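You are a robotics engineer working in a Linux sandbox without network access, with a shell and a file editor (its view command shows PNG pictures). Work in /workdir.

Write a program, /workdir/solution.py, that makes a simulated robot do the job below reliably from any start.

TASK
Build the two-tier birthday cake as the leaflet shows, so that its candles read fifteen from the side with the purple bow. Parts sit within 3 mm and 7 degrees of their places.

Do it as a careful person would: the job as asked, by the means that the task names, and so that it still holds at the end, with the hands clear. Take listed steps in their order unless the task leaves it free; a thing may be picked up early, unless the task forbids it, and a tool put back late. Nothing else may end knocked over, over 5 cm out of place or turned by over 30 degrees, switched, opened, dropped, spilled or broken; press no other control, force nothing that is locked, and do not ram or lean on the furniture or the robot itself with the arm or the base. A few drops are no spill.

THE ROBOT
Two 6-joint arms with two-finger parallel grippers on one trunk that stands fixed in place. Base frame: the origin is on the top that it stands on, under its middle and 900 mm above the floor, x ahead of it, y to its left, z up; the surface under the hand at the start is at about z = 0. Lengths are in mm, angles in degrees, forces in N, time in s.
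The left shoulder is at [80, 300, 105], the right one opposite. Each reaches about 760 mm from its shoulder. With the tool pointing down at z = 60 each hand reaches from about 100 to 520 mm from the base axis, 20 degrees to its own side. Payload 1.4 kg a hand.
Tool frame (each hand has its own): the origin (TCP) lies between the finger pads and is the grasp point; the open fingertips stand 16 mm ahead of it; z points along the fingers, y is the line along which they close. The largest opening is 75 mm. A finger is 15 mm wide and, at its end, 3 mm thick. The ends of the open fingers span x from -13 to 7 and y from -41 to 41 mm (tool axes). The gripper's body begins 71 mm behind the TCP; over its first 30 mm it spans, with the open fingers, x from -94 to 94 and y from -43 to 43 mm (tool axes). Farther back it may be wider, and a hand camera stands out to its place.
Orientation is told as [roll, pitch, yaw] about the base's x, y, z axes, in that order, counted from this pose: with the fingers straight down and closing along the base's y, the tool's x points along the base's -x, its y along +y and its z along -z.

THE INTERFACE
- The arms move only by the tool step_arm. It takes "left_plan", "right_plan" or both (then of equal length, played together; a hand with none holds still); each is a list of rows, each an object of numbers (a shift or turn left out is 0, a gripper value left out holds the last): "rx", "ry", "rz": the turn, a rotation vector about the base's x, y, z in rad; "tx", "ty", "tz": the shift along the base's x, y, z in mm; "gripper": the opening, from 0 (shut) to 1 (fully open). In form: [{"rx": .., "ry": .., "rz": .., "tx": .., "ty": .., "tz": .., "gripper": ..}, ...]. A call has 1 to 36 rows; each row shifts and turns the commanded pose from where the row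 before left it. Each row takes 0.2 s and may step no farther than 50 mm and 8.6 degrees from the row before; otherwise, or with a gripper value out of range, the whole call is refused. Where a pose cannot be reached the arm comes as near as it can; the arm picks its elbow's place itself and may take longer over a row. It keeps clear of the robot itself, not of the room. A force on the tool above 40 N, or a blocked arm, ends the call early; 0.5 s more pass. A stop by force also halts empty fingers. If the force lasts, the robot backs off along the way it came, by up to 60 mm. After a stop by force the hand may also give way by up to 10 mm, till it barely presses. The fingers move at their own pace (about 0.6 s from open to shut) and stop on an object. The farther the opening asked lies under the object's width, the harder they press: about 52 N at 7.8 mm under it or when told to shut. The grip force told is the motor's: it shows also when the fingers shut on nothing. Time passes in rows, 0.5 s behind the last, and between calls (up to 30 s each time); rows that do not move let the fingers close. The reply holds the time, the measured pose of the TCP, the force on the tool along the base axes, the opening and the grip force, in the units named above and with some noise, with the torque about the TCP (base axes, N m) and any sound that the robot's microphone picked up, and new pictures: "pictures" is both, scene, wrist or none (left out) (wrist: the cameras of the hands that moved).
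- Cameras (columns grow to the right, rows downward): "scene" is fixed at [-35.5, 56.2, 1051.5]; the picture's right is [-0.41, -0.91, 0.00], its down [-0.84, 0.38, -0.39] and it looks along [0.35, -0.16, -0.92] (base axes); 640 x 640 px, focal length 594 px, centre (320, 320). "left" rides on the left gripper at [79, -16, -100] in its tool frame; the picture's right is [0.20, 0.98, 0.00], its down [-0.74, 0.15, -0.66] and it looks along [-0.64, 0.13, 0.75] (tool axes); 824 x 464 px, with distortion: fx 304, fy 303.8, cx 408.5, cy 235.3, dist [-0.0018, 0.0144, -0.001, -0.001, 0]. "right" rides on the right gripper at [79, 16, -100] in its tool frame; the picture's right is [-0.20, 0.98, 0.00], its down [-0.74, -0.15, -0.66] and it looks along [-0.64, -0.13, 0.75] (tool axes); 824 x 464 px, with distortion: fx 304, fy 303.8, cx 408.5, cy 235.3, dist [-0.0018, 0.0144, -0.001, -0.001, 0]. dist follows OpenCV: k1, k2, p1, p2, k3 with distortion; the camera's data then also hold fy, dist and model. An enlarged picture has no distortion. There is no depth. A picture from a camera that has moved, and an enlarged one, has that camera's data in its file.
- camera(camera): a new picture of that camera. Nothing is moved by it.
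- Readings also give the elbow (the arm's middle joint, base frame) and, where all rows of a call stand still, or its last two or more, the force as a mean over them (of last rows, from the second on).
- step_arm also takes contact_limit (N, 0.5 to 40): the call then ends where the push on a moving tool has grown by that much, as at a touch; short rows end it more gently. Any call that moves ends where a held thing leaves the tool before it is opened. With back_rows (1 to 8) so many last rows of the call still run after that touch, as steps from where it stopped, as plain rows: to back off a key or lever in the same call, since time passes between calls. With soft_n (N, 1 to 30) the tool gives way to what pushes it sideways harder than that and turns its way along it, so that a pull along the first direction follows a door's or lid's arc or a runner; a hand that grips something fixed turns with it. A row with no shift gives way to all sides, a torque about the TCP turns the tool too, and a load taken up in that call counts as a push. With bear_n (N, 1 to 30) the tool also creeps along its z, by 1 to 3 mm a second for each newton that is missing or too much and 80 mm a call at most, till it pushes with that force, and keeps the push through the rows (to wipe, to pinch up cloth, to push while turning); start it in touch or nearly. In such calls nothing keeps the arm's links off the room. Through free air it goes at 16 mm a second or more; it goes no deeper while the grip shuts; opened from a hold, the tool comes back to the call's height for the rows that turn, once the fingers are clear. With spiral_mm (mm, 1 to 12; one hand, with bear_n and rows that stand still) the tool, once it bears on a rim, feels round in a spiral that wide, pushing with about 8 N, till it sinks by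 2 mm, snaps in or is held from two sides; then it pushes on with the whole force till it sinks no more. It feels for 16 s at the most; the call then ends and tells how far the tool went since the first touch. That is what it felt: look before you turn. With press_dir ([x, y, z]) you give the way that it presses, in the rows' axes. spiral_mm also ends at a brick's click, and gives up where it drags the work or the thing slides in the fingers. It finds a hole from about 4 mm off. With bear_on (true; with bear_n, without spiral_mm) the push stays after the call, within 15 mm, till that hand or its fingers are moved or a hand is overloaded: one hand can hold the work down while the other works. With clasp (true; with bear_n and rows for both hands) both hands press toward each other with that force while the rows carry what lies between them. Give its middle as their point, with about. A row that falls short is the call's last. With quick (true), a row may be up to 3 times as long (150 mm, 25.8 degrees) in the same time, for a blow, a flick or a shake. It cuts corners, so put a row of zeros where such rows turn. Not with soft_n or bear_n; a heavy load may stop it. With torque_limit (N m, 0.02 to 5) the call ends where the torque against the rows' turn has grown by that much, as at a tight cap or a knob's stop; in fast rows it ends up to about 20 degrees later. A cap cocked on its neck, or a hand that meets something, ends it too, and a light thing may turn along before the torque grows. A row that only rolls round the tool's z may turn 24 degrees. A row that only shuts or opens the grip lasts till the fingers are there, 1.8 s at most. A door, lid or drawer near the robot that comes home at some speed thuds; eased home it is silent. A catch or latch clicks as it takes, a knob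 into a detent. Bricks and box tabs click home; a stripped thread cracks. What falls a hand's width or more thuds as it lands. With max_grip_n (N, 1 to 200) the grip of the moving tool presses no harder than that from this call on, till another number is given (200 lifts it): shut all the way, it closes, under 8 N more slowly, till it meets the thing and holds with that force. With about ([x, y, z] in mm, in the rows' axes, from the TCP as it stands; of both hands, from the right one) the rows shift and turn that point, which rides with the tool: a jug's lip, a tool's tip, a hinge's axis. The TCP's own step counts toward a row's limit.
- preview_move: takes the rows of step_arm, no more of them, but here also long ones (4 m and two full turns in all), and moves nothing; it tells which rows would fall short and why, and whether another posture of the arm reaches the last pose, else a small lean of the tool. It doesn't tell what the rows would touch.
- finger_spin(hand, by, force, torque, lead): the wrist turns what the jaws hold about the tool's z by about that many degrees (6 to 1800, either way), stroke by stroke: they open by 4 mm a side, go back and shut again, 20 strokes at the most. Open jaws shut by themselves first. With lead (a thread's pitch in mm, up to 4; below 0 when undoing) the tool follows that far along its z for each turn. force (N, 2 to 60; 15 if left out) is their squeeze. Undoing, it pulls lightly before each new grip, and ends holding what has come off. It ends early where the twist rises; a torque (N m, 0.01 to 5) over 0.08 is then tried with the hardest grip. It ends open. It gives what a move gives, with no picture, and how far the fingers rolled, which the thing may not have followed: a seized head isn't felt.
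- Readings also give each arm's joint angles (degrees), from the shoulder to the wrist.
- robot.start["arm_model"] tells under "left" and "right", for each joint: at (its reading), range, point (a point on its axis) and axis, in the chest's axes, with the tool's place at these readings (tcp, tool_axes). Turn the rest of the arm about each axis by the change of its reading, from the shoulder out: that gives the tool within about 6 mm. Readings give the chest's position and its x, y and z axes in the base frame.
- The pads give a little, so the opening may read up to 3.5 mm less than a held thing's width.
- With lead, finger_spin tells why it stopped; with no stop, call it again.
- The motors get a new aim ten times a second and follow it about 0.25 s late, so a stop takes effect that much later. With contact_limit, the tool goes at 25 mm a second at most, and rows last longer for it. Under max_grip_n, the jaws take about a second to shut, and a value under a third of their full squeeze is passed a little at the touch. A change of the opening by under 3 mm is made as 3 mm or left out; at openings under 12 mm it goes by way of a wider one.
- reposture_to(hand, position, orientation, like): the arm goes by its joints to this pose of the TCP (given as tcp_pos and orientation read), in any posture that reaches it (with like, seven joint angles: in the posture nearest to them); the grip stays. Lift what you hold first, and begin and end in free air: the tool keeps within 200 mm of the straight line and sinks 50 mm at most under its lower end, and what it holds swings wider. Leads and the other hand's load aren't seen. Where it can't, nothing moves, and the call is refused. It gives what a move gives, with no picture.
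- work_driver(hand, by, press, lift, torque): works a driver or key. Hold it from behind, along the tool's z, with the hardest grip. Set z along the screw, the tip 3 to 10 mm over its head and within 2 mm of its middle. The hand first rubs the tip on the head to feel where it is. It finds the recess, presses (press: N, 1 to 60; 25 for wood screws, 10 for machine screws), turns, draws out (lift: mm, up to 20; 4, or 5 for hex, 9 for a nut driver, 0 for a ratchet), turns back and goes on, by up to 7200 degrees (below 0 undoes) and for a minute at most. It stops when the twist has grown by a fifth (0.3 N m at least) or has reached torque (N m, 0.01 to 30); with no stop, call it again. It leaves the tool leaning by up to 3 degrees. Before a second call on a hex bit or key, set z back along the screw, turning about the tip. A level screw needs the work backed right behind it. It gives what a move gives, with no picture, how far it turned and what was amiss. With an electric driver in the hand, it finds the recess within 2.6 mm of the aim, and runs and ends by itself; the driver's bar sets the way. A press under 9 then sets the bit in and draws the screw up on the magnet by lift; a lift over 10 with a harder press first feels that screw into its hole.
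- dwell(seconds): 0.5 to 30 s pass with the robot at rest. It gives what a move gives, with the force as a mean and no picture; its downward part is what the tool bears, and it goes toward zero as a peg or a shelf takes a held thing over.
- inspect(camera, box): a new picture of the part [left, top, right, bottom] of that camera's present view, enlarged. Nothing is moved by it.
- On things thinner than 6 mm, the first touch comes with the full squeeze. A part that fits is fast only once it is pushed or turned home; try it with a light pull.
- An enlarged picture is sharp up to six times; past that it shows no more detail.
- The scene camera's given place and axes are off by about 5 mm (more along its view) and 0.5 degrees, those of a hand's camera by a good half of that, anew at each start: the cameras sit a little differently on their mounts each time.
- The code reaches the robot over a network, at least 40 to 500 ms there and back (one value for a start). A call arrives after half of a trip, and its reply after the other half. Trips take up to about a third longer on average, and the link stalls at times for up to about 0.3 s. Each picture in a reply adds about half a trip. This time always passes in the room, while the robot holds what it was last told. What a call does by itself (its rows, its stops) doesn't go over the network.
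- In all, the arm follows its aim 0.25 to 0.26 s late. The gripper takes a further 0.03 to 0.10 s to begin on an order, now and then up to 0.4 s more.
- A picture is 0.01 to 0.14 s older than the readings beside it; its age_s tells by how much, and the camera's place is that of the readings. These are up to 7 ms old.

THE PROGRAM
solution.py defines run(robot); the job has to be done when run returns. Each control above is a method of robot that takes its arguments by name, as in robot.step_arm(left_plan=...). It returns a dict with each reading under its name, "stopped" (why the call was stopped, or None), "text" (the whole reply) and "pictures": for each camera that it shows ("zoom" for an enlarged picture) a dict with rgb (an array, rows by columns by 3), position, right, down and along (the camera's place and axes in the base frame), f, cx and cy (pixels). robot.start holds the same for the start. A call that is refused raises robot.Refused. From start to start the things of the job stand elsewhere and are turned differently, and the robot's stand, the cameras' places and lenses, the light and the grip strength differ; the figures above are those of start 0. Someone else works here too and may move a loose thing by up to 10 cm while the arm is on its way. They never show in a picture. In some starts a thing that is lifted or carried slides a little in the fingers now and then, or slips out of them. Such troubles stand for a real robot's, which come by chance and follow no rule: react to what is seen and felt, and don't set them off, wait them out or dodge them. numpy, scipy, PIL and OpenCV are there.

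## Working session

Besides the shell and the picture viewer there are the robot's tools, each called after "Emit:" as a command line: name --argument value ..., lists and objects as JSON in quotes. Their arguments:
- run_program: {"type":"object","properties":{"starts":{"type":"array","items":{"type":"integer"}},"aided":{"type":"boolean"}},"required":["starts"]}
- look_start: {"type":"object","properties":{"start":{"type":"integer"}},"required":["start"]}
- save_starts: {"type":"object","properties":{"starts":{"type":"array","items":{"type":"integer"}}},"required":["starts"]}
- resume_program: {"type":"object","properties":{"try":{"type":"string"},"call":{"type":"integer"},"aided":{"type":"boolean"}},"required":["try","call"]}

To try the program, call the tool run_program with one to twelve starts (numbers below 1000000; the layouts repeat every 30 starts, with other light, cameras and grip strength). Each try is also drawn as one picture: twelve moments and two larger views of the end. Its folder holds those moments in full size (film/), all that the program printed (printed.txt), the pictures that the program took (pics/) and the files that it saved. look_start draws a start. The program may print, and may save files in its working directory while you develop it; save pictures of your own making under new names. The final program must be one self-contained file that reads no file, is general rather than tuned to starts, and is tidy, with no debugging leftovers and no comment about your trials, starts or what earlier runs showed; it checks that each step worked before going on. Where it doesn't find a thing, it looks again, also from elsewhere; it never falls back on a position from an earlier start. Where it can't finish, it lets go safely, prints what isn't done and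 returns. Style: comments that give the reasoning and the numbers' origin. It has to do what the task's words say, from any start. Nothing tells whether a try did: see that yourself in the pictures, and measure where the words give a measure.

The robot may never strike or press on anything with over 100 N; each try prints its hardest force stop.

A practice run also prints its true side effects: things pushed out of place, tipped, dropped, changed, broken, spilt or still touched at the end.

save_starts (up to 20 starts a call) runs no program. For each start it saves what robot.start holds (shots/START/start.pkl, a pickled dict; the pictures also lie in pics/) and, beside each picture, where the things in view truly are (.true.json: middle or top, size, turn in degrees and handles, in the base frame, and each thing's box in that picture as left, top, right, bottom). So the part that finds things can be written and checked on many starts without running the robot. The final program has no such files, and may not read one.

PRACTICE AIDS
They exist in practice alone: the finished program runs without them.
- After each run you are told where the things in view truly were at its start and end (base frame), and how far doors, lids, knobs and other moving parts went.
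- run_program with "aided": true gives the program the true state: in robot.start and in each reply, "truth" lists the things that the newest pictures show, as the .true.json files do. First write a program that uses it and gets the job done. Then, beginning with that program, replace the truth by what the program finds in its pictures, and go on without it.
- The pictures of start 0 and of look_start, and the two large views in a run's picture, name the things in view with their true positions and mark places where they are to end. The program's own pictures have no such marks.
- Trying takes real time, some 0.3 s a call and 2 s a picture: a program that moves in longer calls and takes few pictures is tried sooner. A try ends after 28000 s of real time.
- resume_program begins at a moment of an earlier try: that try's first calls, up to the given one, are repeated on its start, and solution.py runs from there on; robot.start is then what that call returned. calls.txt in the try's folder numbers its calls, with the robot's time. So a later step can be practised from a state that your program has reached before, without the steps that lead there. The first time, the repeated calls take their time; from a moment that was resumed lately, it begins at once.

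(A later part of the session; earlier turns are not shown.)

```bash
cd /workdir; cat src/h_job.py src/g_look.py
```

```text
# ---------------------------------------------------------------- the job

# How far a part's tip may miss and still be led in: the hole's half width less the tip's.
CATCH = {PILLAR: 4.5, SMALL_CAKE: 2.2, CROWN: 2.2, **dict.fromkeys(ROSES.values(), 3), **dict.fromkeys(CANDLES.values(), 2)}
TRIES = 9            # for each place


class Place:
    """Where a part belongs: at a pose in the frame of one of the cakes, in a step of the leaflet."""

    def __init__(self, step, shape, base, *position):
        self.step, self.shape, self.base, self.local = step, shape, base, pose(position)
        self.thing = None


class Job:
    def __init__(self, robot):
        self.rig = Rig(robot)
        self.world, self.arms, self.eyes = self.rig.world, self.rig.arms, Lookout(self.rig)
        self.aim = None          # the place that the part in hand is meant for
        self.places = [
            *(Place(2, PILLAR, BIG_CAKE, x, y, BIG_TOP - 32) for x, y in PILLAR_HOLES),
            *(Place(3, ROSES[name], BIG_CAKE, x, y, BIG_TOP - 24) for name, holes in ROSE_HOLES.items() for x, y in holes),
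            Place(4, SMALL_CAKE, BIG_CAKE, 0, 0, BIG_TOP + 62 - SMALL_PEG),
            Place(5, CROWN, SMALL_CAKE, 0, 0, SMALL_TOP),
            *(Place(6, CANDLES[name], SMALL_CAKE, x, y, SMALL_TOP - CANDLE_PEG) for name, (x, y) in SLOTS.items())]

    def base(self, place):
        return self.world.named(place.base)[0]

    def seat(self, place):
        return self.base(place).T @ place.local

    def sits(self, place, thing):
        """Whether a part is measured to be in a place: the task's limits, and half a mm for the measuring."""
        off = inv(self.seat(place) @ thing.shape.middle) @ self.world.where(thing) @ thing.shape.middle
        turn = angle_between(off[:3, 2], UP) if thing.shape.round else np.linalg.norm(to_twist(off)[3:])
        return np.linalg.norm(off[:2, 3]) < 3.5 and abs(off[2, 3]) < 3 and turn < 7 * DEG

    def loose(self, shape):
        return [t for t in self.world.named(shape) if t not in [place.thing for place in self.places]]

    # -- gripping

    def take(self, plan):
        """Grips a part where it lies, or from the other hand."""
        thing, hand, giver, arm = plan.thing, plan.hand, plan.thing.hand, self.arms[plan.hand]

        def tool(back):
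            return self.world.where(thing) @ plan.grip @ pose((0, 0, -back))

        self.rig.go(hand, self.world.readings_for(hand, tool(BACK)), plan.width + SPARE, ask=giver is None)
        outside = arm.tool
        try:
            for back in (BACK / 2, 0):
                self.confirm(plan, first=back > 0)
                arm.slide(tool(back), plan.width + SPARE)
                arm.settle(tool(back), np.zeros(3), np.diag([1, 1, 0.7, 25, 25, 25]), 2.5 if back else 1.5, 3)
            arm.shut(gently=thing.shape is SMALL_CAKE)
            if not (arm.holds() and plan.width - 7 < arm.state.width < plan.width + 6):
                self.world.shunned[hand].append(arm.state.q)
                raise Astray(thing, f"the fingers missed the {thing.shape.name}")
        except Setback:
            arm.open_to(plan.width + SPARE)
            arm.slide(outside)
            raise
        self.world.hand_to(thing, hand)
        if giver:
            self.withdraw(giver)
        else:
            arm.slide(shifted(arm.tool, lift_height(thing.shape, self.world.where(thing)) * UP))
        self.gauge(thing)

    def confirm(self, plan, first):
        """Checks from close by that a part is as the plan has it, and that the grip still has room."""
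        thing = plan.thing
        if thing.hand:
            self.eyes.gauge(thing, [plan.hand, thing.hand][:1 + first], (0.7, 2) if first else (0.2, 0.5))
            return
        before = thing.T
        if self.eyes.look(plan.hand, thing)[0] < (thing.enough if first else FITS):
            raise Astray(thing, f"the {thing.shape.name} is not as it was")
        space, tools = Space(self.world, plan.hand, [thing], []), np.array([before, thing.T]) @ plan.grip
        was, now = space.gap(space.joints(tools), plan.width + SPARE)
        if now < min(was, 0) - 3:
            raise Setback(f"the {thing.shape.name} calls for another grip")

    def gauge(self, thing):
        """Makes sure of a part's pose in the hand; where the hand's own camera cannot, the other helps."""
        hand, eyes = thing.hand, []
        if self.eyes.gauge(thing, [hand], (1.5, 4)):
            return
        for _ in range(3):
            eyes.append(self.world.camera(self.rig.views[-1 - bool(eyes)])[:3, 3])
            seen = self.eyes.view_from(OTHER[hand], apply(self.world.where(thing), thing.shape.skin), eyes, without=[thing], rise=(5, 60))
            if self.eyes.gauge(thing, [OTHER[hand]] * seen + [hand], (1.5, 4)):
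                return
        self.lay_down(thing)
        raise Astray(thing, f"the {thing.shape.name} could not be made out in the hand")

    def withdraw(self, hand):
        """Eases the arm, so that it does not spring, opens the fingers and backs them out."""
        arm = self.arms[hand]
        arm.shift_joints(np.zeros(6))
        arm.open_to(arm.state.width + LET_GO + 2)
        arm.slide(arm.tool @ pose((0, 0, -BACK)))

    def let_go(self, thing):
        hand = thing.hand
        self.world.hand_to(thing, None)
        self.withdraw(hand)

    def set_down(self, thing, T):
        hand, arm = thing.hand, self.arms[thing.hand]
        self.rig.go(hand, self.world.readings_for(hand, shifted(T, 26 * UP) @ inv(thing.T), arm.load))
        self.eyes.gauge(thing, [hand], (1, 2))
        for height in (12, -2):
            arm.slide(shifted(T, height * UP) @ inv(thing.T), step=5)
            arm.settle(shifted(T, height * UP) @ inv(thing.T), thing.T[:3, 3], np.diag([1, 1, 0.1, 40, 40, 40]), 2.5, 3 * (height > 0))
        self.let_go(thing)
        self.world.reset(thing, T, (3, 3, 1, 1, 1, 4))
        self.eyes.look(hand, thing)

    def lay_down(self, thing):
        """Frees the hand: the small cake goes back where it stood, any other part onto the bare table."""
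        T = thing.stood if thing.shape is SMALL_CAKE else resting_place(self.world, thing)
        if T is None:
            raise Setback(f"no room to lay the {thing.shape.name} down")
        self.set_down(thing, T)

    # -- placing

    def put(self, plan, place):
        """Lowers a held part into its seat, watched by both cameras."""
        thing, hand, arm, depth = plan.thing, plan.hand, self.arms[plan.hand], SINKS[place.shape]
        base, turn = self.base(place), plan.grip @ plan.thing.T

        def tool(height, aside=(0, 0)):
            return shifted(self.seat(place), (*aside, height)) @ turn @ inv(thing.T)

        def height():
            return self.world.where(thing)[2, 3] - self.seat(place)[2, 3]

        def gauge(spread_):
            if not self.eyes.gauge(thing, [OTHER[hand], hand], spread_, base):
                raise Setback(f"the {thing.shape.name} cannot be made out above its place")

        self.rig.go(hand, self.world.readings_for(hand, tool(depth + 18), arm.load))
        sweep = [self.world.arm_solids(hand, ArmState(self.world.readings_for(hand, T), 0, arm.state.width + LET_GO))
                 for T in (tool(depth + 18), tool(0), tool(0) @ pose((0, 0, -BACK)))]
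        self.eyes.view_from(OTHER[hand], apply(shifted(self.seat(place), (depth + 4) * UP), thing.shape.skin),
                            apply(tool(0), CAMERA[hand][None, :3, 3]), sweep, [thing], rise=(15, 50))
        gauge((2.5, 5))
        try:
            # If the measured spot is missed twice, spots round it are tried.
            for aside in np.vstack([np.zeros((2, 2)), circle(0.8 * CATCH[thing.shape], 0, n=5)[[0, 2, 4, 1, 3], :2]]):
                arm.slide(tool(depth + 6, aside))
                gauge((0.5, 1))
                arm.poke(tool(depth, aside), thing.T[:3, 3], 45 if thing.shape is SMALL_CAKE else 20, CATCH[thing.shape] / 3)
                # Short steps keep the push under 7 N, should the part stand on the hole's rim.
                while depth - 3 > (before := height()) > 1:
                    arm.slide(tool(max(before - (6 if before > depth - 8 else 10), -3)), step=4)
                    if height() > before - 2:
                        break
                if height() < max(depth - 12, 3.5):
                    gauge((2, 3))
                    if height() < max(depth - 12, 3.5):
                        break
                arm.slide(shifted(arm.tool, (depth + 5 - height()) * UP))
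                self.world.loosen(thing, (1, 2.5))
            else:
                self.world.shunned[hand].append(arm.state.q)
                raise Setback(f"the {thing.shape.name} does not find its way in")
            if height() > 1.5:
                arm.slide(tool(max(height() - 10, -4)), step=4)
        except Setback:
            arm.slide(shifted(arm.tool, max(depth + 18 - height(), 0) * UP))
            raise
        self.let_go(thing)
        # Let go, the part drops home and rights itself.
        T = self.seat(place) @ pose(R=rot(2, to_twist(inv(self.seat(place)) @ thing.T)[5] * thing.shape.round))
        self.world.reset(thing, T, (1, 1, 3, 2, 2, 2))
        shares = [self.eyes.look(camera, base, thing)[1] for camera in (OTHER[hand], hand)]
        if not any(share >= FITS for share in shares):
            raise Astray(thing, f"the {thing.shape.name} is not seen in its place")
        if not self.sits(place, thing):
            raise Setback(f"the {thing.shape.name} does not sit right")

    def carry(self, thing, place):
        """Gets a held part into its place, from hand to hand if need be."""
        for _ in range(5):
            plan = plan_held(self.world, thing, self.seat(place))
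            if plan.cost == np.inf:
                break
            if plan.at is None:
                return self.put(plan, place)
            self.rig.go(thing.hand, self.world.readings_for(thing.hand, plan.at @ inv(thing.T)))
            self.take(plan)
        self.lay_down(thing)
        raise Astray(thing, f"the {thing.shape.name} could not be got to its place with that grip")

    def hardest_first(self, places):
        """A place that its neighbours would make hard to reach is filled before them."""
        def cost(place):
            others = [p.shape.solids.at(self.seat(p)) for p in places if p is not place]
            return min(place_costs(self.world, hand, place.shape, Grips.of(place.shape), self.seat(place), others).min()
                       for hand in HANDS)

        return sorted(places, key=cost, reverse=True) if len(places) > 1 else places

    def fetch(self, places):
        """Picks up a part for one of these places."""
        known = [place for place in self.hardest_first(places) if self.loose(place.shape)]
        if not known:
            return self.eyes.seek_everywhere()
        options = []
        for bold, place in itertools.product((False, True), known):
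            options.append((plan_pick(self.world, self.loose(place.shape), self.seat(place), bold), place))
            if options[-1][0].cost < 5 * HANDOVER_COST:
                break
        plan, place = min(options, key=lambda option: option[0].cost)
        if plan.cost == np.inf:
            self.world.shunned = {hand: [] for hand in HANDS}
            raise Astray(self.loose(place.shape)[0], f"no grip suits the {place.shape.name}")
        self.aim, plan.thing.stood = place, plan.thing.T
        self.take(plan)
        if plan.at is not None:
            self.set_down(plan.thing, plan.at)

    def fill(self, places):
        """One attempt to fill one of these places, from whatever state the last one left."""
        held = [t for t in self.world.things if t.hand]
        if not held:
            self.fetch(places)
        for thing in [t for t in self.world.things if t.hand]:
            self.carry(thing, self.aim)

    def recover(self, setback):
        """Makes the model true again after a setback."""
        lost = [setback.thing] if isinstance(setback, Astray) and not setback.thing.hand else []
        for thing in [t for t in self.world.things if t.hand]:
            self.arms[thing.hand].send(np.zeros((3, 6)))
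            if not self.arms[thing.hand].holds():
                self.world.hand_to(thing, None)
                lost.append(thing)
        for thing in lost:
            self.eyes.seek(thing)

    def open_places(self):
        """The places still to be filled in the first unfinished step of the leaflet."""
        for step in sorted({place.step for place in self.places}):
            places = [place for place in self.places if place.step == step]
            for place in places:
                if place.thing not in self.world.things:
                    place.thing = next((t for t in self.loose(place.shape) if not t.hand and self.sits(place, t)), None)
                    if place.thing:
                        self.world.shunned = {hand: [] for hand in HANDS}
            if not all(place.thing for place in places):
                return [place for place in places if not place.thing]
        return []

    def review(self):
        """Looks at the finished cake from several sides. A part that no view finds in its place is sought anew."""
        places, eyes, shares = [place for place in self.places if place.shape is not PILLAR], [], []
        things = [place.thing for place in places]
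        points = np.vstack([apply(t.T, t.shape.skin[:8]) for t in things])
        for thing in things:
            self.world.loosen(thing, (1, 2))
        for hand in HANDS:
            for _ in range(2):
                if self.eyes.view_from(hand, points, eyes, without=things, distance=(230, 330), rise=(10, 45)):
                    shares.append(self.eyes.look(hand, *things))
                    eyes.append(self.world.camera(self.rig.views[-1])[:3, 3])
            self.rig.make_way(hand)
        for place, seen in zip(places, np.transpose(shares)):
            if (seen < FITS).sum() > 1 and not (seen >= FITS).any() or not self.sits(place, place.thing):
                raise Astray(place.thing, f"the {place.shape.name} has not stayed in its place")

    def build(self):
        """Works through the leaflet; tells whether all is done."""
        tries = collections.Counter()
        while True:
            places = self.open_places()
            state = sum(place.thing is not None for place in self.places)
            tries[state] += 1
            if tries[state] > TRIES:
                return False
            try:
                if not places:
                    self.review()
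                    return True
                self.fill(places)
            except Setback as setback:
                print(setback)
                with contextlib.suppress(Setback):
                    self.recover(setback)

    def stand_clear(self):
        for thing in [t for t in self.world.things if t.hand] * 3:
            with contextlib.suppress(Setback):
                if thing.hand:
                    self.lay_down(thing)
        for hand in HANDS * 2:
            with contextlib.suppress(Setback):
                self.rig.make_way(hand)


def run(robot):
    job = Job(robot)
    try:
        job.eyes.survey()
    except Setback as setback:
        print(f"Nothing is built: {setback}.")
        return
    done = job.build()
    job.stand_clear()
    missing = [place.shape.name for place in job.places if place.thing not in job.world.things]
    print("The cake is built." if done else f"Not done: {', '.join(missing) or 'the last check'}.")
# ---------------------------------------------------------------- looking

# Postures (degrees) that show the table from many sides and with all joints well turned, so that
# the arms' errors can be told apart. They and the ways between them keep the hand above the
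# height of the cakes, and away from the far side, where tall things stand.
SURVEY = {
    "right": [(26, -2, 106, 78, -65, 22), (43, 8, 80, 74, -19, 98), (14, -31, 110, 75, -52, 100), (-5, -48, 120, 78, -48, 61),
              (34, -37, 99, 76, 26, -49), (-9, -42, 79, 72, 39, -110), (-48, -5, 77, 72, -3, -109), (-10, -16, 83, 79, 54, -56)],
    "left": [(-33, -46, 122, 79, 73, -42), (-34, -39, 82, 80, 56, -96), (-10, -13, 92, 81, 31, -88), (-16, -14, 67, 60, 5, -106),
             (21, 14, 48, 77, 5, -111), (-38, 14, 65, 79, -14, 6), (-40, -6, 61, 78, -32, 71), (-21, -20, 53, 68, 20, 110),
             (-10, 8, 74, 80, -46, 94), (13, 1, 91, 75, -42, 100), (3, -26, 91, 79, -59, 55)]}
PARTS = [*CANDLES.values(), *2 * list(ROSES.values()), *4 * [PILLAR], CROWN]
UNSEEN = Solids.of(box((150, 760), (-700, 700), (0, 112)))      # where parts may stand that are not yet found
FITS, FITS_WELL = 0.45, 0.6      # shares of an outline found: true poses reach the first, wrong ones seldom the second
ASTRAY = 135         # how far from its last place a part is sought first: it may have been moved by 100 mm


class Lookout:
    """Takes the pictures that keep the world's model true."""

    def __init__(self, rig):
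        self.rig, self.world = rig, rig.world
        self.cake, self.ghosts = None, []

    def look(self, hand, *things):
        """Takes a picture and learns from it. Gives the share of each thing's outline found; nan if out of sight."""
        view = self.rig.picture(hand)
        for landmark in [self.cake, *self.world.named(*BOARDS.values())]:
            if landmark not in things:
                self.world.measure(view, landmark, need=0.65)
        fits = [self.world.measure(view, thing, need=FITS) for thing in things]
        return [np.nan if lines is None else lines.share for lines in fits]

    def view_from(self, hand, points, seen_from=(), extra=(), without=(), **options):
        """Moves a hand's camera to where it sees the points; tells whether it got there."""
        if any(t.hand == hand for t in self.world.things):
            return False
        other = self.world.arm_solids(OTHER[hand], self.world.arms[OTHER[hand]])
        blockers = Solids.join(self.world.solids(without) + [other] + [s for s in extra if s is not UNSEEN])
        for q in viewpoint(self.rig.space(hand, extra), points, seen_from, blockers=blockers, **options)[:3]:
            with contextlib.suppress(Setback):
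                self.rig.go(hand, q, 10, extra, ask=False)
                return True
        return False

    def survey(self):
        """Finds the big things and the arms' errors, then the bow and the parts."""
        def visit(hand, q, width=2):
            arm = self.rig.arms[hand]
            arm.follow(arm.path_along([np.linspace(arm.state.q, q, 60)]), width)

        for hand in HANDS:
            # The fingers stay open on the way up: a part may be standing between them.
            visit(hand, HOME, None)
            self.rig.picture(hand)
            visit(hand, PARK[hand])
        for attempt in range(2):
            for hand, postures in SURVEY.items():
                visit(hand, HOME)
                # A second round raises the shoulder, which gives other views and only more clearance.
                for q in np.array(postures) * DEG - np.array([0, 8, 0, 0, 0, 0]) * DEG * attempt:
                    visit(hand, q)
                    self.rig.picture(hand)
                visit(hand, HOME)
                visit(hand, PARK[hand])
            self.cake = find_landmarks(self.world, self.rig.views)
            if self.cake:
                break
        else:
            raise Setback("the large cake is not to be seen")
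        find_bottle(self.world, self.rig.views)
        find_small_cake(self.world, self.rig.views, (100, -620, 0), (520, 200, 24))
        self.find_bow()
        self.cover((110, -620), (400, -100), 3)
        self.cover((150, -50), (690, 500), 3)
        self.find_missing(*TABLE)

    def cover(self, low, high, most, distance=(260, 400)):
        """Takes pictures of those places in a box that fewer than four views show, `most` at most."""
        points = np.stack(np.meshgrid(np.arange(low[0], high[0], 25), np.arange(low[1], high[1], 25), 24.0), -1).reshape(-1, 3)
        points[np.linalg.norm(points[:, :2] - self.cake.T[:2, 3], axis=1) < 100, 2] += BIG_TOP - 10
        points = points[Solids.join(self.world.solids() + [ROOM]).gap(points, 0) > 8]
        near = np.linalg.norm(points[:, None] - points, axis=-1) < 130
        eyes, seen, lack = [], [], np.full(len(points), 4.0)

        def count(view):
            camera = self.world.camera(view)
            eyes.append(camera[:3, 3])
            seen.append(view.shows(view.pixels(apply(inv(camera), points))) & ~self.world.blockers(view).hide(eyes[-1], points))
            np.maximum(lack - seen[-1], 0, out=lack)

        for view in self.rig.views:
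            count(view)
        for _ in range(most):
            if (near @ lack ** 2).max(initial=0) < 30:
                return
            which = near[(near @ lack ** 2).argmax()] & (lack > 0)
            before = [eye for eye, shown in zip(eyes, seen) if shown[which].mean() > 0.5]
            for hand in HANDS[::1 if points[which, 1].mean() > -60 else -1]:
                self.rig.make_way(OTHER[hand], [UNSEEN])
                if self.view_from(hand, points[which], before, [UNSEEN], distance=distance, rise=(35, 80)):
                    self.look(hand)
                    count(self.rig.views[-1])
                    which &= ~seen[-1]
                    break
            # What stays hidden must not use up all the pictures.
            lack[which] = np.maximum(lack[which] - 1, 0)

    def find_bow(self):
        """Turns the large cake's frame so that its x axis points at the bow."""
        for attempt in range(7):
            shares, seen = bow_shares(self.world, self.rig.views, self.cake)
            open_ = (shares > 0.05) | (seen < 0.6)
            if shares.max() > 0.4 or open_.sum() == 1:
                side = shares.argmax() if shares.max() > 0.4 else open_.argmax()
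                self.world.reset(self.cake, self.cake.T @ pose(R=rot(2, side * np.pi / 2)), (0.7, 0.7, 0.2, 0.1, 0.1, 0.4))
                return
            # Of the sides that may have it, the one nearest to the robot is the easiest to see.
            sides = [self.cake.T @ pose(R=rot(2, k * np.pi / 2)) for k in np.flatnonzero(open_ | ~open_.any())]
            side = sorted(sides, key=lambda T: T[0, 0])[attempt // 2 % len(sides)]
            hand = "left" if side[1, 0] > -0.5 else "right"
            if self.view_from(hand, apply(side, BOW * (1.03, 1.03, 1)), extra=[UNSEEN], facing=side[:3, 0], rise=(30, 65)):
                self.look(hand)
        raise Setback("the bow is not to be seen")

    def find_missing(self, low, high):
        """Looks in the present views for all parts that the model lacks, within a box."""
        if not self.world.named(SMALL_CAKE):
            find_small_cake(self.world, self.rig.views, (*low[:2], 0), (*high[:2], 24 if high[2] < 120 else 144))
        wanted = [shape for shape in dict.fromkeys(PARTS) for _ in range(PARTS.count(shape) - len(self.world.named(shape)))]
        likely = np.array([t.T[:3, :3] for t in self.world.named(BOARDS["right"], SMALL_CAKE)] or [np.eye(3)])
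        return find_parts(self.world, self.rig.views, wanted, low, high, likely, self.ghosts) if wanted else []

    def seek(self, thing):
        """Forgets where a part was, and looks for it round there from several sides."""
        middle = (self.world.where(thing) @ thing.shape.middle)[:3, 3]
        self.world.remove(thing)
        self.rig.views = []
        low, high = np.maximum(middle - ASTRAY, TABLE[0]), np.minimum(middle + ASTRAY, TABLE[1])
        low[2], high[2] = TABLE[0][2], 260 if np.linalg.norm(middle[:2] - self.cake.T[:2, 3]) < 150 else TABLE[1][2]
        self.cover(low, high, 6, (190, 320))
        found = self.find_missing(low, high)
        for part in found:
            part.enough = FITS
        if not any(part.shape is thing.shape for part in found):
            self.ghosts.append(middle)
            self.seek_everywhere()

    def seek_everywhere(self):
        self.rig.views = []
        self.cover(*TABLE, 22)
        self.find_missing(TABLE[0], (*TABLE[1][:2], 112))

    def gauge(self, thing, hands, spread_, *bases):
        """Measures how a held part sits in the fingers, with these hands' cameras."""
        world, views = self.world, []
        if not self.rig.arms[thing.hand].holds():
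            raise Setback(f"the {thing.shape.name} has slipped out")
        for hand in hands:
            self.look(hand, *bases)
            views.append(self.rig.views[-1])
        world.loosen(thing, spread_)
        fits = [(view, world.fit(view, thing)) for view in views]
        shares = [lines.share for _, lines in fits if lines is not None]
        if shares and np.mean(shares) >= FITS_WELL:
            for view in views:
                world.measure(view, thing, need=FITS)
            return True
        # It may have slid, or swung about the line along which the fingers close.
        held, tries = thing.T, []
        for swing in (0, 20, -20, 45, -45, 70, -70):
            world.reset(thing, pose(R=rot(1, swing * DEG)) @ held, (3.5, 9))
            fits = line_up(world, views, thing)[1]
            if fits:
                tries.append((np.mean([lines.share for _, lines in fits]) - 0.1 * (swing != 0), thing.T, fits))
        share, T, fits = max(tries, key=lambda t: t[0], default=(0, held, []))
        world.reset(thing, T if share >= FITS else held, (2, 5))
        for view, lines in fits * int(share >= FITS):
            world.measure(view, thing, lines.T, FITS)
        return share >= FITS
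```

```bash
cd /workdir; sed -n '/^class Thing/,$p' src/c_vision.py; cat rp.py
```

```text
class Thing:
    """A shape with its pose: in the base frame, or in the tool frame of the hand that holds it."""

    def __init__(self, shape, T):
        self.shape, self.T, self.hand, self.index = shape, T, None, None
        self.stood = T           # its pose when it was last picked up
        self.enough = 0.6        # the share of its outline that has to be found before it is gripped


# An arm's unknowns: joint offsets, give under weight (per N m), play, the camera's twist on its
# mount, the twist of the arm's foot, and a remainder for each joint that holds only near the
# present posture. Means and spreads are those that calibrations of this robot come to.
OFFSET, GIVE, PLAY, MOUNT, FOOT, REST = (slice(6 * k, 6 * k + 6) for k in range(6))
REST_SPREAD = np.array([0.12, 0.06, 0.08, 0.14, 0.14, 0.15]) * DEG
ARM_MEAN = np.r_[np.array([0, 0, -0.5, 0, 0, 0, 0, 0.07, 0.15, 0.26, 0.4, 0, -0.16, -0.03, 0, -0.06, -0.1, -0.09]) * DEG,
                 np.zeros(10), -1 * DEG, np.zeros(7)]
ARM_SPREAD = np.r_[np.array([0.4, 0.8, 1, 3, 2, 3, 0.001, 0.06, 0.15, 0.25, 0.4, 0.001, *[0.06] * 6]) * DEG,
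                   [2.5] * 3, [0.25 * DEG] * 3, 15, 6, 5, 0.4 * DEG, 0.6 * DEG, 0.01 * DEG, REST_SPREAD]
ARMS_SIZE = 2 * len(ARM_MEAN)


def carry(T):
    """6 x 6: a frame's twist as the twist of a pose T that rides on it."""
    R, p = T[:3, :3], T[:3, 3]
    return np.block([[R.T, (cross(np.eye(3), p) @ R).T], [np.zeros((3, 3)), R.T]])


class World:
    """A Kalman filter over the errors of both arms and the poses of all things."""

    def __init__(self, arms):
        self.errors = {hand: ARM_MEAN.copy() for hand in HANDS}
        self.block = {"left": slice(0, ARMS_SIZE // 2), "right": slice(ARMS_SIZE // 2, ARMS_SIZE)}
        self.P = np.diag(np.tile(ARM_SPREAD ** 2, 2))
        self.things, self.first, self.arms = [], arms, arms
        self.rng = np.random.default_rng(0)
        self.shunned = {hand: [] for hand in HANDS}      # readings at which a move has failed

    # -- arms

    def arm_moved(self, hand, state):
        """Takes new readings. The remainder fades over some 25 degrees of travel."""
        before, self.arms = self.arms.get(hand), {**self.arms, hand: state}
        if before is not None:
            keep = np.exp(-np.linalg.norm(state.q - before.q) / (25 * DEG))
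            rest = np.arange(len(self.P))[self.block[hand]][REST]
            self.errors[hand][REST] *= keep
            self.P[rest] *= keep
            self.P[:, rest] *= keep
            self.P[rest, rest] += (1 - keep ** 2) * REST_SPREAD ** 2

    def is_present(self, hand, state):
        return np.abs(state.q - self.arms[hand].q).max() < 0.5 * DEG

    def forget_arms(self):
        """Keeps of the arms only that the fingertips lay within some 3 mm of their first readings."""
        self.P[:ARMS_SIZE], self.P[:, :ARMS_SIZE] = 0, 0
        self.P[:ARMS_SIZE, :ARMS_SIZE] = np.diag(np.tile(ARM_SPREAD ** 2, 2))
        for hand, state in self.first.items():
            T = self.tool(hand, self.first)
            effect, extra = self.arm_effect(hand, state, T)
            spread_, information = effect @ self.P @ effect.T + extra, np.diag([1 / 3 ** 2] * 3 + [0] * 3)
            miss = to_twist(inv(T) @ forward(hand, state.q))
            self.update(effect, spread_, information,
                        spread_ @ np.linalg.solve(np.eye(6) + information @ spread_, information @ miss))

    def foot(self, hand):
        return pose(BASE[hand]) @ from_twist(self.errors[hand][FOOT]) @ pose(-BASE[hand])

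    def slip(self, hand, q, load, travel=0, rest=0):
        """By how much the joints truly stand off the readings q."""
        e = self.errors[hand]
        return e[OFFSET] + e[GIVE] * weight_torques(q, load) + e[PLAY] * travel + e[REST] * rest

    def true_joints(self, hand, state):
        return state.q + self.slip(hand, state.q, state.load, state.travel, self.is_present(hand, state))

    def tool(self, hand, arms=None):
        return self.foot(hand) @ forward(hand, self.true_joints(hand, (arms or self.arms)[hand]))

    def chain_at(self, hand, q, load=0.0):
        """Where the tool and the joints truly are at readings q (..., 6)."""
        tool, points = chain(hand, q + self.slip(hand, q, load))
        return self.foot(hand) @ tool, apply(self.foot(hand), points)

    def readings_for(self, hand, T, load=0.0, travel=0, rest=0):
        """What the joints read when the tool truly stands at poses T (..., 4, 4)."""
        q = inverse(hand, inv(self.foot(hand)) @ T)
        return q - self.slip(hand, q - self.errors[hand][OFFSET], load, travel, rest)

    def mount(self, hand):
        return CAMERA[hand] @ from_twist(self.errors[hand][MOUNT])

    def camera(self, view):
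        return self.tool(view.hand, view.arms) @ self.mount(view.hand)

    def arm_effect(self, hand, state, T):
        """How the unknowns move a pose T that rides on the hand, and the spread that they leave out."""
        T = inv(self.foot(hand)) @ T
        J = joint_twists(hand, self.true_joints(hand, state), T)
        present = self.is_present(hand, state)
        effect = np.zeros((6, len(self.P)))
        effect[:, self.block[hand]] = np.hstack([J, J * weight_torques(state.q, state.load), J * state.travel,
                                                 np.zeros((6, 6)), carry(shifted(T, -BASE[hand])), J * present])
        return effect, (J * REST_SPREAD ** 2) @ J.T * (not present)

    def arm_solids(self, hand, state, with_camera=True):
        return arm_solids(hand, self.true_joints(hand, state), state.width, with_camera).at(self.foot(hand))

    # -- things

    def add(self, shape, T, spread_):
        thing = Thing(shape, T)
        thing.index = slice(len(self.P), len(self.P) + 6)
        self.P = np.pad(self.P, (0, 6))
        self.things.append(thing)
        self.reset(thing, T, spread_)
        return thing

    def remove(self, thing):
        keep = np.delete(np.arange(len(self.P)), thing.index)
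        self.P = self.P[np.ix_(keep, keep)]
        self.things.remove(thing)
        for k, other in enumerate(self.things):
            other.index = slice(ARMS_SIZE + 6 * k, ARMS_SIZE + 6 * k + 6)

    def reset(self, thing, T, spread_):
        thing.T = T
        self.P[thing.index] = self.P[:, thing.index] = 0
        self.loosen(thing, spread_)

    def loosen(self, thing, spread_):
        """Adds doubt: (mm, degrees) for all axes alike, or six numbers along the thing's own."""
        spread_ = np.repeat(spread_, 6 // len(spread_)) * np.repeat([1, DEG], 3)
        if thing.shape.round:
            spread_[5] = 1e-3
        self.P[thing.index, thing.index] += np.diag(spread_ ** 2)

    def named(self, *shapes):
        return [t for t in self.things if t.shape in shapes]

    def where(self, thing, arms=None):
        return self.tool(thing.hand, arms) @ thing.T if thing.hand else thing.T

    def hand_to(self, thing, hand):
        """From now on the thing rides on this hand, or on none."""
        T = self.where(thing)
        change = np.eye(len(self.P))
        for holder, sign in ((thing.hand, 1), (hand, -1)):
            if holder:
                change[thing.index] += sign * self.arm_effect(holder, self.arms[holder], T @ thing.shape.middle)[0]
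        self.P = change @ self.P @ change.T
        thing.hand, thing.T = hand, inv(self.tool(hand)) @ T if hand else T

    def solids(self, without=(), arms=None):
        return [t.shape.solids.at(self.where(t, arms)) for t in self.things if t not in without]

    def blockers(self, view, without=()):
        arms = [self.arm_solids(hand, state, hand != view.hand) for hand, state in view.arms.items()]
        return Solids.join(arms + self.solids(without, view.arms))

    # -- measuring

    def seen_from(self, view, thing):
        """The thing in the camera's frame, how the unknowns move it there, and its spread there."""
        T = inv(self.camera(view)) @ self.where(thing, view.arms)
        middle = self.where(thing, view.arms) @ thing.shape.middle
        effect, extra = np.zeros((6, len(self.P))), np.diag([0.1 ** 2] * 3 + [(0.05 * DEG) ** 2] * 3)
        effect[:, thing.index] = np.eye(6)
        if thing.hand != view.hand:
            for hand, sign in ((thing.hand, 1), (view.hand, -1)):
                if hand:
                    part, more = self.arm_effect(hand, view.arms[hand], middle)
                    effect, extra = effect + sign * part, extra + more
        effect[:, self.block[view.hand]][:, MOUNT] = -carry(T @ thing.shape.middle)
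        return T, effect, effect @ self.P @ effect.T + extra

    def lines(self, view, thing, T, spread_):
        """The Lines of a thing if it stood at T in the camera's frame, or None if it is out of sight."""
        centre = (T @ thing.shape.middle)[:3, 3]
        if angle_between(centre, UP) > 1.0 + thing.shape.radius / np.linalg.norm(centre):
            return None
        camera, blockers = self.camera(view), self.blockers(view, [thing])
        lines = Lines(view, thing.shape, T, lambda points: blockers.hide(camera[:3, 3], apply(camera @ T, points), 0.7), spread_)
        return lines if lines.count else None

    def fit(self, view, thing, guess=None):
        """Fits the outline in one view. Gives the lines and what they tell, or None if out of sight."""
        T, effect, spread_ = self.seen_from(view, thing)
        middle = thing.shape.middle
        twist = np.zeros(6) if guess is None else to_twist(inv(T @ middle) @ guess @ middle)
        small = np.diag([0.3 ** 2] * 3 + [(0.2 * DEG) ** 2] * 3)
        for turn in range(4):
            wide = turn == 0 and guess is None
            lines = self.lines(view, thing, thing.shape.moved(T, twist), spread_ if wide else small)
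            if lines is None:
                return None
            before = twist
            if wide and lines.reach > 5:
                twist = search([lines], twist, spread_, self.rng)
                continue
            twist, lines.information, lines.share = lines.refine(twist, spread_)
            if np.abs(lines.J @ (twist - before)).max() < 1.0:
                break
        lines.twist, lines.effect, lines.spread, lines.T = twist, effect, spread_, thing.shape.moved(T, twist)
        lines.surprise = float(np.sqrt(twist @ np.linalg.solve(spread_, twist)))
        return lines

    def update(self, effect, spread_, information, twist):
        """The Kalman update for a relative pose that was found to be off by `twist`."""
        gain = self.P @ effect.T
        step = gain @ np.linalg.solve(spread_, twist)
        self.P = self.P - gain @ np.linalg.solve(np.eye(6) + information @ spread_, information) @ gain.T
        self.P = (self.P + self.P.T) / 2
        for hand in HANDS:
            self.errors[hand] += step[self.block[hand]]
        for thing in self.things:
            thing.T = thing.shape.moved(thing.T, step[thing.index])

    def measure(self, view, thing, guess=None, need=0.5):
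        """Fits a thing and, if at least `need` of its outline is found, learns from it."""
        lines = self.fit(view, thing, guess)
        if lines is not None and lines.share >= need:
            self.update(lines.effect, lines.spread, lines.information, lines.twist)
        return lines
# replay helpers: run the present code against the logged replies of a run
from dv import *
import sol
_t=open('/workdir/exp/tail.py').read()
_t=_t.split('_measure=')[0].replace('def print','def print_')
_t=_t.replace(",BOTTLE_CAP)",")")
exec(_t)
class End(Exception): pass
class Fake:
    class Refused(Exception): pass
    def __init__(s,L,n,stop=None): s.L=L;s.n=n;s.start=L[0][2];s.stop=stop;s.truth=[]
    def __getattr__(s,name):
        if name.startswith('__'): raise AttributeError(name)
        def f(**k):
            s.n+=1
            if s.n>=len(s.L) or (s.stop and s.n>s.stop): raise End
            n,kk,r=s.L[s.n]
            if n!=name or ('pictures' in kk)!=('pictures' in k): raise End(f'diverged at {s.n}: {n} {name}')
            if r['pictures']: s.truth=r.get('truth',[])
            return r
        return f
def resume(run,n,stop=None,f=None):
    global LOG
    L=loadrun(run);LOG=Fake(L,n,stop)
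    job=Un(open(f'/workdir/runs/{run}/'+(f or f'ck{n}.pkl'),'rb')).load()
    return job,LOG
def show(w,view,things,s=1.5):
    im=None
    for t in things:
        l=w.fit(view,t)
        if l is not None: im=draw(view,l,im,s);print(t.shape.name,'share %.2f n%d/%d'%(l.share,l.count,l.whole),(l.twist*[1,1,1,57,57,57]).round(1))
        else: print(t.shape.name,'none')
    return im if im is not None else draw(view,None,None,s)
def save(ims,cols=2):
    if os.path.exists('/workdir/tmp/a.png'): os.remove('/workdir/tmp/a.png')
    ims=list(ims)
    while len(ims)%cols: ims.append(np.zeros_like(ims[0]))
    Image.fromarray(np.vstack([np.hstack(ims[i:i+cols]) for i in range(0,len(ims),cols)])).save('/workdir/tmp/a.png')
def stateat(L,n):
    st={}
    for _,k,r in L[:n+1]:
        if 'left_tcp_pos' in r:
            for h in HANDS:
                q=inverse(h,tool_reading(r,h));tr=np.zeros(6)
                if h in st: tr=np.clip(st[h].travel+(q-st[h].q)/(.5*DEG),-1,1)
                st[h]=ArmState(q,tr,r[h+'_gripper_width'])
    return st
def scaled(shape,M):
    ms=[]
    for m in shape.marks:
        k=Mark(m.points@M,m.colour,True,m.rough)
        if (k.outward*m.outward).sum()<0: k.outward=-k.outward
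        ms.append(k)
    s=Shape(shape.name,[Piece(p.corners@M,p.colour,p.rough) for p in shape.pieces],ms);s.middle=shape.middle
    return s
def fitscale(w,v,t,d,ratios,others=(1,),sp=(1.5,1.5,1.5,2,2,2)):
    out=[];P=w.P.copy();w.loosen(t,sp);e=cross(d,UP)
    for r in ratios:
        for o in others:
            t.shape=scaled(SMALL_CAKE,np.eye(3)-(1-r)*np.outer(d,d)-(1-o)*np.outer(e,e));l=w.fit(v,t)
            if l is not None:
                res=np.sqrt(np.average(np.minimum(l.edges**2,2)))
                out.append((round(l.share,2),round(r,3),o,l))
    t.shape=SMALL_CAKE;w.P=P
    return sorted(out,key=lambda x:-x[0])
```

```bash
cd /workdir; cat src/b_shapes.py; sed -n '/^class Lines/,/^def search/p' src/c_vision.py | head -60
```

```text
# ---------------------------------------------------------------- shapes
# All sizes were measured in enlarged pictures. A shape stands on its origin with z up; x is
# the front (the bow's side) and y is to the right of someone who looks at the front.

FACETS = 24


class Piece:
    """A convex solid. With a colour, its outline is looked for, to within `rough` mm."""

    def __init__(self, corners, colour=None, rough=0.15):
        self.corners, self.colour, self.rough = np.asarray(corners, float), colour, rough
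        planes = ConvexHull(self.corners).equations
        planes = planes[np.unique(planes.round(4) + 0.0, axis=0, return_index=True)[1]]
        self.planes = np.resize(planes, (FACETS + 2, 4))
        self.centre = (self.corners.min(0) + self.corners.max(0)) / 2
        self.radius = np.linalg.norm(self.corners - self.centre, axis=1).max()


class Solids:
    """Convex solids in one frame, for tests of sight lines and of clearance."""

    def __init__(self, planes, centres, radii):
        self.planes, self.centres, self.radii = planes, centres, radii

    @classmethod
    def of(cls, pieces):
        return cls(*(np.array([getattr(p, key) for p in pieces]) for key in ("planes", "centre", "radius")))

    @classmethod
    def join(cls, sets):
        return cls(*(np.concatenate([getattr(s, key) for s in sets]) for key in ("planes", "centres", "radii")))

    def at(self, T):
        normals = self.planes[..., :3] @ T[:3, :3].T
        offsets = self.planes[..., 3] - normals @ T[:3, 3]
        return Solids(np.concatenate([normals, offsets[..., None]], -1), apply(T, self.centres), self.radii)

    def first_hit(self, eye, rays, grow=0.0):
        """How far each unit ray goes from the eye till it meets a solid, grown by `grow`."""
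        to_centre = self.centres - eye
        along = np.maximum(to_centre @ rays.T, 0)
        near = (to_centre ** 2).sum(1)[:, None] - along ** 2 < (self.radii[:, None] + max(grow, 0)) ** 2
        hit = np.full(len(rays), np.inf)
        for k in np.flatnonzero(near.any(1)):
            which = np.flatnonzero(near[k])
            normals = self.planes[k, :, :3]
            slope = normals @ rays[which].T + 1e-12
            meet = (grow - normals @ eye - self.planes[k, :, 3])[:, None] / slope
            enter = np.where(slope < 0, meet, 0).max(0, initial=0)
            leave = np.where(slope > 0, meet, np.inf).min(0)
            hit[which] = np.minimum(hit[which], np.where(enter < leave, enter, np.inf))
        return hit

    def hide(self, eye, points, grow=0.0):
        return self.first_hit(eye, unit(points - eye), grow) < np.linalg.norm(points - eye, axis=1)

    def gap(self, points, radii, far=40.0):
        """The gap of each sphere (..., 3) to the nearest solid: a lower bound, `far` at most."""
        flat = points.reshape(-1, 3).astype(np.float32)
        radii = np.broadcast_to(radii, points.shape[:-1]).ravel().astype(np.float32)
        gaps = np.full(len(flat), far, np.float32)
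        if len(flat):
            reach = radii.max() + far
            outside = np.maximum(np.maximum(flat.min(0) - self.centres, self.centres - flat.max(0)), 0)
            x, y, z = flat.T.copy()
            for k in np.flatnonzero(np.linalg.norm(outside, axis=1) < self.radii + reach):
                a, b, c = self.centres[k].astype(np.float32)
                apart = np.sqrt((x - a) ** 2 + (y - b) ** 2 + (z - c) ** 2) - np.float32(self.radii[k]) - radii
                which = np.flatnonzero(apart < gaps)
                planes = self.planes[k].astype(np.float32)
                flat_gap = (planes[:, :3] @ flat[which].T + planes[:, 3:]).max(0) - radii[which]
                gaps[which] = np.minimum(gaps[which], np.maximum(flat_gap, apart[which]))
        return gaps.reshape(points.shape[:-1])


class Mark:
    """A flat curve, anticlockwise from its visible side, with `colour` round it or inside it."""

    def __init__(self, points, colour, hole=True, rough=0.15):
        self.points, self.colour, self.rough = np.asarray(points, float), colour, rough
        self.tangents = unit(np.roll(self.points, -1, 0) - np.roll(self.points, 1, 0))
        self.normal = unit(cross(self.points - self.points.mean(0), self.tangents).sum(0))
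        self.outward = cross(self.tangents, self.normal) * (-1 if hole else 1)


class Shape:
    def __init__(self, name, pieces, marks=(), round_=False):
        self.name, self.pieces, self.marks, self.round = name, pieces, marks, round_
        self.solids = Solids.of(pieces)
        corners = np.vstack([p.corners for p in pieces])
        self.corners = corners[ConvexHull(corners).vertices]
        self.middle = pose((0, 0, corners[:, 2].max() / 2))
        self.radius = np.linalg.norm(corners - self.middle[:3, 3], axis=1).max()

    def samples(self):
        """For each colour, the top's first, some points that have it and some just beside them."""
        cloud = np.random.default_rng(0).uniform(self.corners.min(0) - 9, self.corners.max(0) + 9, (20000, 3))
        clear, found = self.solids.gap(cloud, 0) > 3, {}
        for colour in dict.fromkeys(p.colour for p in self.pieces[::-1] if p.colour):
            gap = Solids.of([p for p in self.pieces if p.colour == colour]).gap(cloud, 0)
            found[colour] = cloud[gap < -1.2][:20], cloud[clear & (gap < 8)][:24]
        return found

    def skin(self):
        """Up to 60 corners, spread over the shape, that stand for it in tests of clearance."""
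        corners = np.vstack([p.corners for p in self.pieces])
        chosen, apart = [], np.linalg.norm(corners - corners.mean(0), axis=1)
        while len(chosen) < 60 and apart.max() > 11:
            chosen.append(corners[apart.argmax()])
            apart = np.minimum(apart, np.linalg.norm(corners - chosen[-1], axis=1))
        return np.array(chosen)

    def moved(self, T, twist):
        """Poses T changed by twists in the shape's own axes, about its middle."""
        return T @ self.middle @ from_twist(twist) @ inv(self.middle)


def circle(radius, z, x=0.0, y=0.0, n=FACETS):
    a = 2 * np.pi * np.arange(n) / n
    return np.c_[x + radius * np.cos(a), y + radius * np.sin(a), np.full(n, z)]


def lathe(profile, colour=None, x=0.0, y=0.0, rough=0.15):
    """A stack of cones through (z, radius) pairs; 1.004 makes the facets straddle the circle."""
    return [Piece(np.vstack([circle(1.004 * r0, z0, x, y), circle(1.004 * r1, z1, x, y)]), colour, rough)
            for (z0, r0), (z1, r1) in zip(profile, profile[1:]) if z1 > z0]


def box(xs, ys, zs, colour=None, rough=0.15):
    return [Piece(list(itertools.product(xs, ys, zs)), colour, rough)]


def stroke(path):
    """A candle's digit: lines 8 mm wide through (y, z above the digit's foot), 12 mm deep."""
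    pieces = []
    for a, b in zip(np.array(path, float), np.array(path[1:], float)):
        turn = np.arctan2(b[1] - a[1], b[0] - a[0]) + np.linspace(-90, 90, 6) * DEG
        cap = 4.1 * np.c_[np.cos(turn), np.sin(turn)]
        pieces.append(Piece([(x, y, z + CANDLE_PEG) for y, z in np.vstack([b + cap, a - cap]) for x in (-6, 6)],
                            "purple", 0.3))
    return pieces


def border(corners, step):
    corners = np.array(corners, float)
    return np.vstack([np.linspace(a, b, int(np.linalg.norm(b - a) / step) + 2)[1:-1]
                      for a, b in zip(corners, np.roll(corners, -1, 0))])


def scallops(radius, depth, count, z):
    ring = circle(1, 0, n=8 * count)
    return ring * (radius + depth * np.cos(count * np.arctan2(ring[:, 1:2], ring[:, :1]))) + (0, 0, z)


BIG_TOP, SMALL_TOP, SMALL_PEG, CANDLE_PEG = 80.0, 62.0, 8.0, 18.0
PILLAR_HOLES = [(31.9 * a, 31.9 * b) for a in (1, -1) for b in (1, -1)]
ROSE_HOLES = {"yellow rose": [(78.8, 0.0), (-78.8, 0.0)], "red rose": [(0.0, 78.8), (0.0, -78.8)]}
SLOTS = {"candle 1": (30.0, -18.0), "candle 5": (30.0, 18.0)}

BIG_CAKE = Shape("large cake", lathe([(0, 120), (3, 120), (3, 106), (12, 106), (12, 101), (BIG_TOP, 101)]), [
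    *(Mark(circle(8, BIG_TOP, x, y), "icing", rough=0.5) for x, y in PILLAR_HOLES),
    *(Mark(circle(4, BIG_TOP, x, y, 12), "icing", rough=0.5) for holes in ROSE_HOLES.values() for x, y in holes),
    Mark(circle(119.8, 3.5, n=120), "gold", False, 0.7)])
PILLAR = Shape("pillar", lathe([(0, 3.5), (7, 7), (32, 7), (32, 12), (37, 12), (42, 9), (80, 9), (85, 12), (94, 12)],
                               "white"), round_=True)
ROSES = {name: Shape(name, lathe([(0, 1), (5, 2.55), (24, 2.55)], "green")
                     + lathe([(24, 7), (33, 15), (37, 15), (47, 7.5)], name.split()[0], rough=1.0), round_=True)
         for name in ROSE_HOLES}
SMALL_CAKE = Shape("small cake", [
    *(p for x, y in PILLAR_HOLES for p in lathe([(0, 3), (SMALL_PEG, 4.5)], None, x, y)),
    *lathe([(SMALL_PEG, 71), (12, 71), (12, 59), (19, 59), (19, 55.7), (50, 55.7)]),
    *lathe([(SMALL_TOP, 5.9), (98, 5.9), (102, 4.6)], "white"),
    *lathe([(50, 55.7), (59, 55.7), (SMALL_TOP, 52.5)], "pink", rough=0.5)],
    [Mark(scallops(72.5, 1.5, 16, 12), "white", False, 0.4)]
    + [Mark(border([(x + 2.3 * a, y + 5.3 * b, SMALL_TOP) for a, b in ((1, 1), (-1, 1), (-1, -1), (1, -1))], 1.6), "icing")
       for x, y in SLOTS.values()])
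CROWN = Shape("crown", lathe([(0, 9.6), (39, 9.6), (46, 15), (58, 16)], "gold", rough=0.25) + lathe([(58, 16), (70, 19)]),
              round_=True)
BLADE = box((-1.8, 1.8), (-5, 5), (0, CANDLE_PEG))
CANDLES = {
    "candle 1": Shape("candle 1", BLADE + stroke([(-7.4, 4), (7.4, 4)]) + stroke([(0.6, 4), (0.6, 42.2), (-8.2, 34.3)])),
    "candle 5": Shape("candle 5", BLADE + stroke([(8, 42.2), (-6, 42.2), (-6.7, 25.6), (-1, 27.4), (6, 24.7), (9.3, 16),
                                                 (6.5, 7.4), (-0.5, 4), (-5.5, 5.5), (-9.2, 9)]))}

PLANK = box((-139.3, 139.3), (-129.3, 129.3), (0, 9), "wood", 0.7)
RAIL_HOLES = (-93, -31, 31, 93)
BOARDS = {
    "left": Shape("trimmings board",
                  PLANK + box((-78, -42), (-120, 120), (9, 44)) + box((42, 78), (-120, 120), (9, 36)),
                  [Mark(circle(r, z, x, y, n), "wood", rough=0.3)
                   for x, z, r, n in ((-60, 43.5, 7.6, 20), (60, 35.4, 3.3, 12)) for y in RAIL_HOLES]),
    "right": Shape("tier board", PLANK + box((83, 117), (-112, 17), (10, 30)) + lathe([(10, 5), (30, 5)], None, 100, 85)
                   + box((-96, 5), (-77, -63), (10, 30)) + box((-96, 5), (23, 37), (10, 30)))}
PAGE = [(96, -210, 3), (96, 210, 3), (-54, 210, 265), (-54, -210, 265)]
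LEAFLET = Shape("leaflet", [Piece(PAGE + [(-97, y, 0) for y in (-210, 210)])],
                [Mark(border(PAGE, 9), "white", False, 1.5)])
BOTTLE = Shape("bottle", lathe([(0, 33), (165, 33), (212, 15)]), round_=True)
BOTTLE_CAP = Shape("bottle cap", lathe([(0, 16), (14, 16)], "white"), round_=True)


def finger_part(*sections):
    """From sections (z, least x, greatest x, thickness); y counts from the finger's inner face."""
    return Piece([(x, y, z) for z, x0, x1, thick in sections for x in (x0, x1) for y in (0, thick)])


FINGER_SECTIONS = [(16, -1, 5, 2.5), (4, -12, 7, 5.5), (-28, -40, 8, 15), (-42, -62, 8, 30), (-64, -62, 8, 30)]
FINGER = [finger_part(*FINGER_SECTIONS[:3]), finger_part(*FINGER_SECTIONS[2:]),
          finger_part((-42, -62, -60, 30), (-48, -97, -60, 20), (-60, -97, -60, 20))]
FINGERS = {s: Solids.of([Piece(p.corners * (1, s, 1)) for p in FINGER]) for s in (1, -1)}
PALM = Solids.of(box((-95, 6), (-47, 47), (-84, -54)) + lathe([(-195, 30), (-80, 30)], None, -44))
LENS = {hand: Solids.of(box((72, 102), (-18 * s - 14, -18 * s + 14), (-126, -96))
                        + box((-20, 80), (-20 * s, 6 * s), (-120, -106))) for hand, s in SIDE.items()}
LINK = {length: Solids.of(lathe([(-35, 38), (length + 35, 38)])) for length in (UPPER_ARM, FOREARM, WRIST_LINK)}


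def gripper_solids(hand, width, with_camera=True):
    sets = [FINGERS[s].at(pose((0, s * width / 2, 0))) for s in (1, -1)] + [PALM]
    return Solids.join(sets + [LENS[hand]] * with_camera)


def arm_solids(hand, q, width, with_camera=True):
    tool, points = chain(hand, q)
    across = rot(2, q[0])[:, 1]
    sets = [gripper_solids(hand, width, with_camera).at(tool)]
    sets += [link.at(pose(a, frame(b - a, across))) for link, a, b in zip(LINK.values(), points, points[1:])]
    outward = cross(points[2] - points[3], across)
    sets.append(LINK[WRIST_LINK].at(pose(points[3] - unit(outward) * 10, frame(-outward, across))))
    return Solids.join(sets)
class Lines:
    """Short lines across a shape's outline in one view, scored for where the true edge lies."""

    def __init__(self, view, shape, T, hidden, spread_):
        """T: the shape in the camera's frame; spread_: the covariance of its twist."""
        self.count = 0
        eye = inv(T)[:3, 3]
        distance = np.linalg.norm(eye - shape.middle[:3, 3])
        found = outline(shape, eye, max(2.5 * distance / view.f[0], shape.radius / 22))
        if found is None or len(found[0]) == 0:
            return
        points, tangents, off = found[:3]
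        self.whole = len(points)
        pixels, along, beside = view.pixels(apply(T, np.stack([points, points + 0.1 * tangents, points + 0.1 * off])))
        keep = view.shows(pixels)
        keep[keep] = ~hidden(points[keep])
        if keep.sum() < max(8, self.whole / 7):
            return
        points, _, off, self.colours, rough = (a[keep] for a in found)
        self.pixels, along = pixels[keep], unit((along - pixels)[keep])
        normals = along[:, ::-1] * (1, -1)
        scale = (normals * (beside - pixels)[keep]).sum(1) / 0.1
        self.normals, scale = normals * np.sign(scale)[:, None], np.abs(scale)
        self.count, self.points = len(points), points
        self.J = np.hstack([off, cross(points - shape.middle[:3, 3], off)]) * scale[:, None]
        self.noise = np.hypot(0.4, rough * scale)
        self.doubt = np.sqrt(((self.J @ spread_) * self.J).sum(1))
        self.reach = int(np.clip(3 * np.percentile(self.doubt, 80) + 2 * self.noise.max() + 2, 4, 40))
        self.score_edges(view, along)

    def score_edges(self, view, along):
        """An edge is a sharp change that has the colour on its inner side and not on its outer."""
        t = np.arange(-self.reach - 3, self.reach + 4)
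        grid = self.pixels[:, None] + t[:, None] * self.normals[:, None]
        rgb = sum(view.colours(grid + k * along[:, None]) for k in (-0.8, 0, 0.8)) / 3
        fits = np.zeros(rgb.shape[:2], np.float32)
        for colour in set(self.colours):
            fits[self.colours == colour] = likeness(rgb[self.colours == colour], colour)
        change = rgb[:, 2:] - rgb[:, :-2]
        grey = change.mean(-1, keepdims=True)
        sharp = np.sqrt(grey[..., 0] ** 2 + 2 * ((change - grey) ** 2).sum(-1))
        before, here, after = sharp[:, 1:-3], sharp[:, 2:-2], sharp[:, 3:-1]
        inner, outer = np.maximum(fits[:, :-6], fits[:, 1:-5]), np.minimum(fits[:, 6:], fits[:, 5:-1])
        score = here / (here + 14) * (0.1 + 0.9 * inner) * (1 - 0.6 * outer)
        self.score = np.where((here >= before) & (here > after), score, 0)
        self.where = t[3:-3] + np.clip(0.5 * (after - before) / (2 * here - before - after + 1e-6), -0.5, 0.5)

    def field(self, blur):
        """Each line's edge scores, blurred so that a near miss still counts, with zeros at its ends."""
        t = np.arange(-self.reach, self.reach + 1)
        near = np.exp(-2 * ((t[:, None] - t) / max(self.reach / 7, 1.0) ** blur) ** 2).astype(np.float32)
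        return np.pad(np.sqrt(np.sqrt(self.score.astype(np.float32) ** 4 @ near)), ((0, 0), (1, 1)))

    def refine(self, twist, spread_):
        """Least squares on the nearest good edges: the twist, its information and the share that fits.

        Blur and exposure move all edges outward or inward alike; that shift is a seventh unknown.
        """
        J = np.c_[self.J, np.ones(self.count)]
        prior = np.zeros((7, 7))
```

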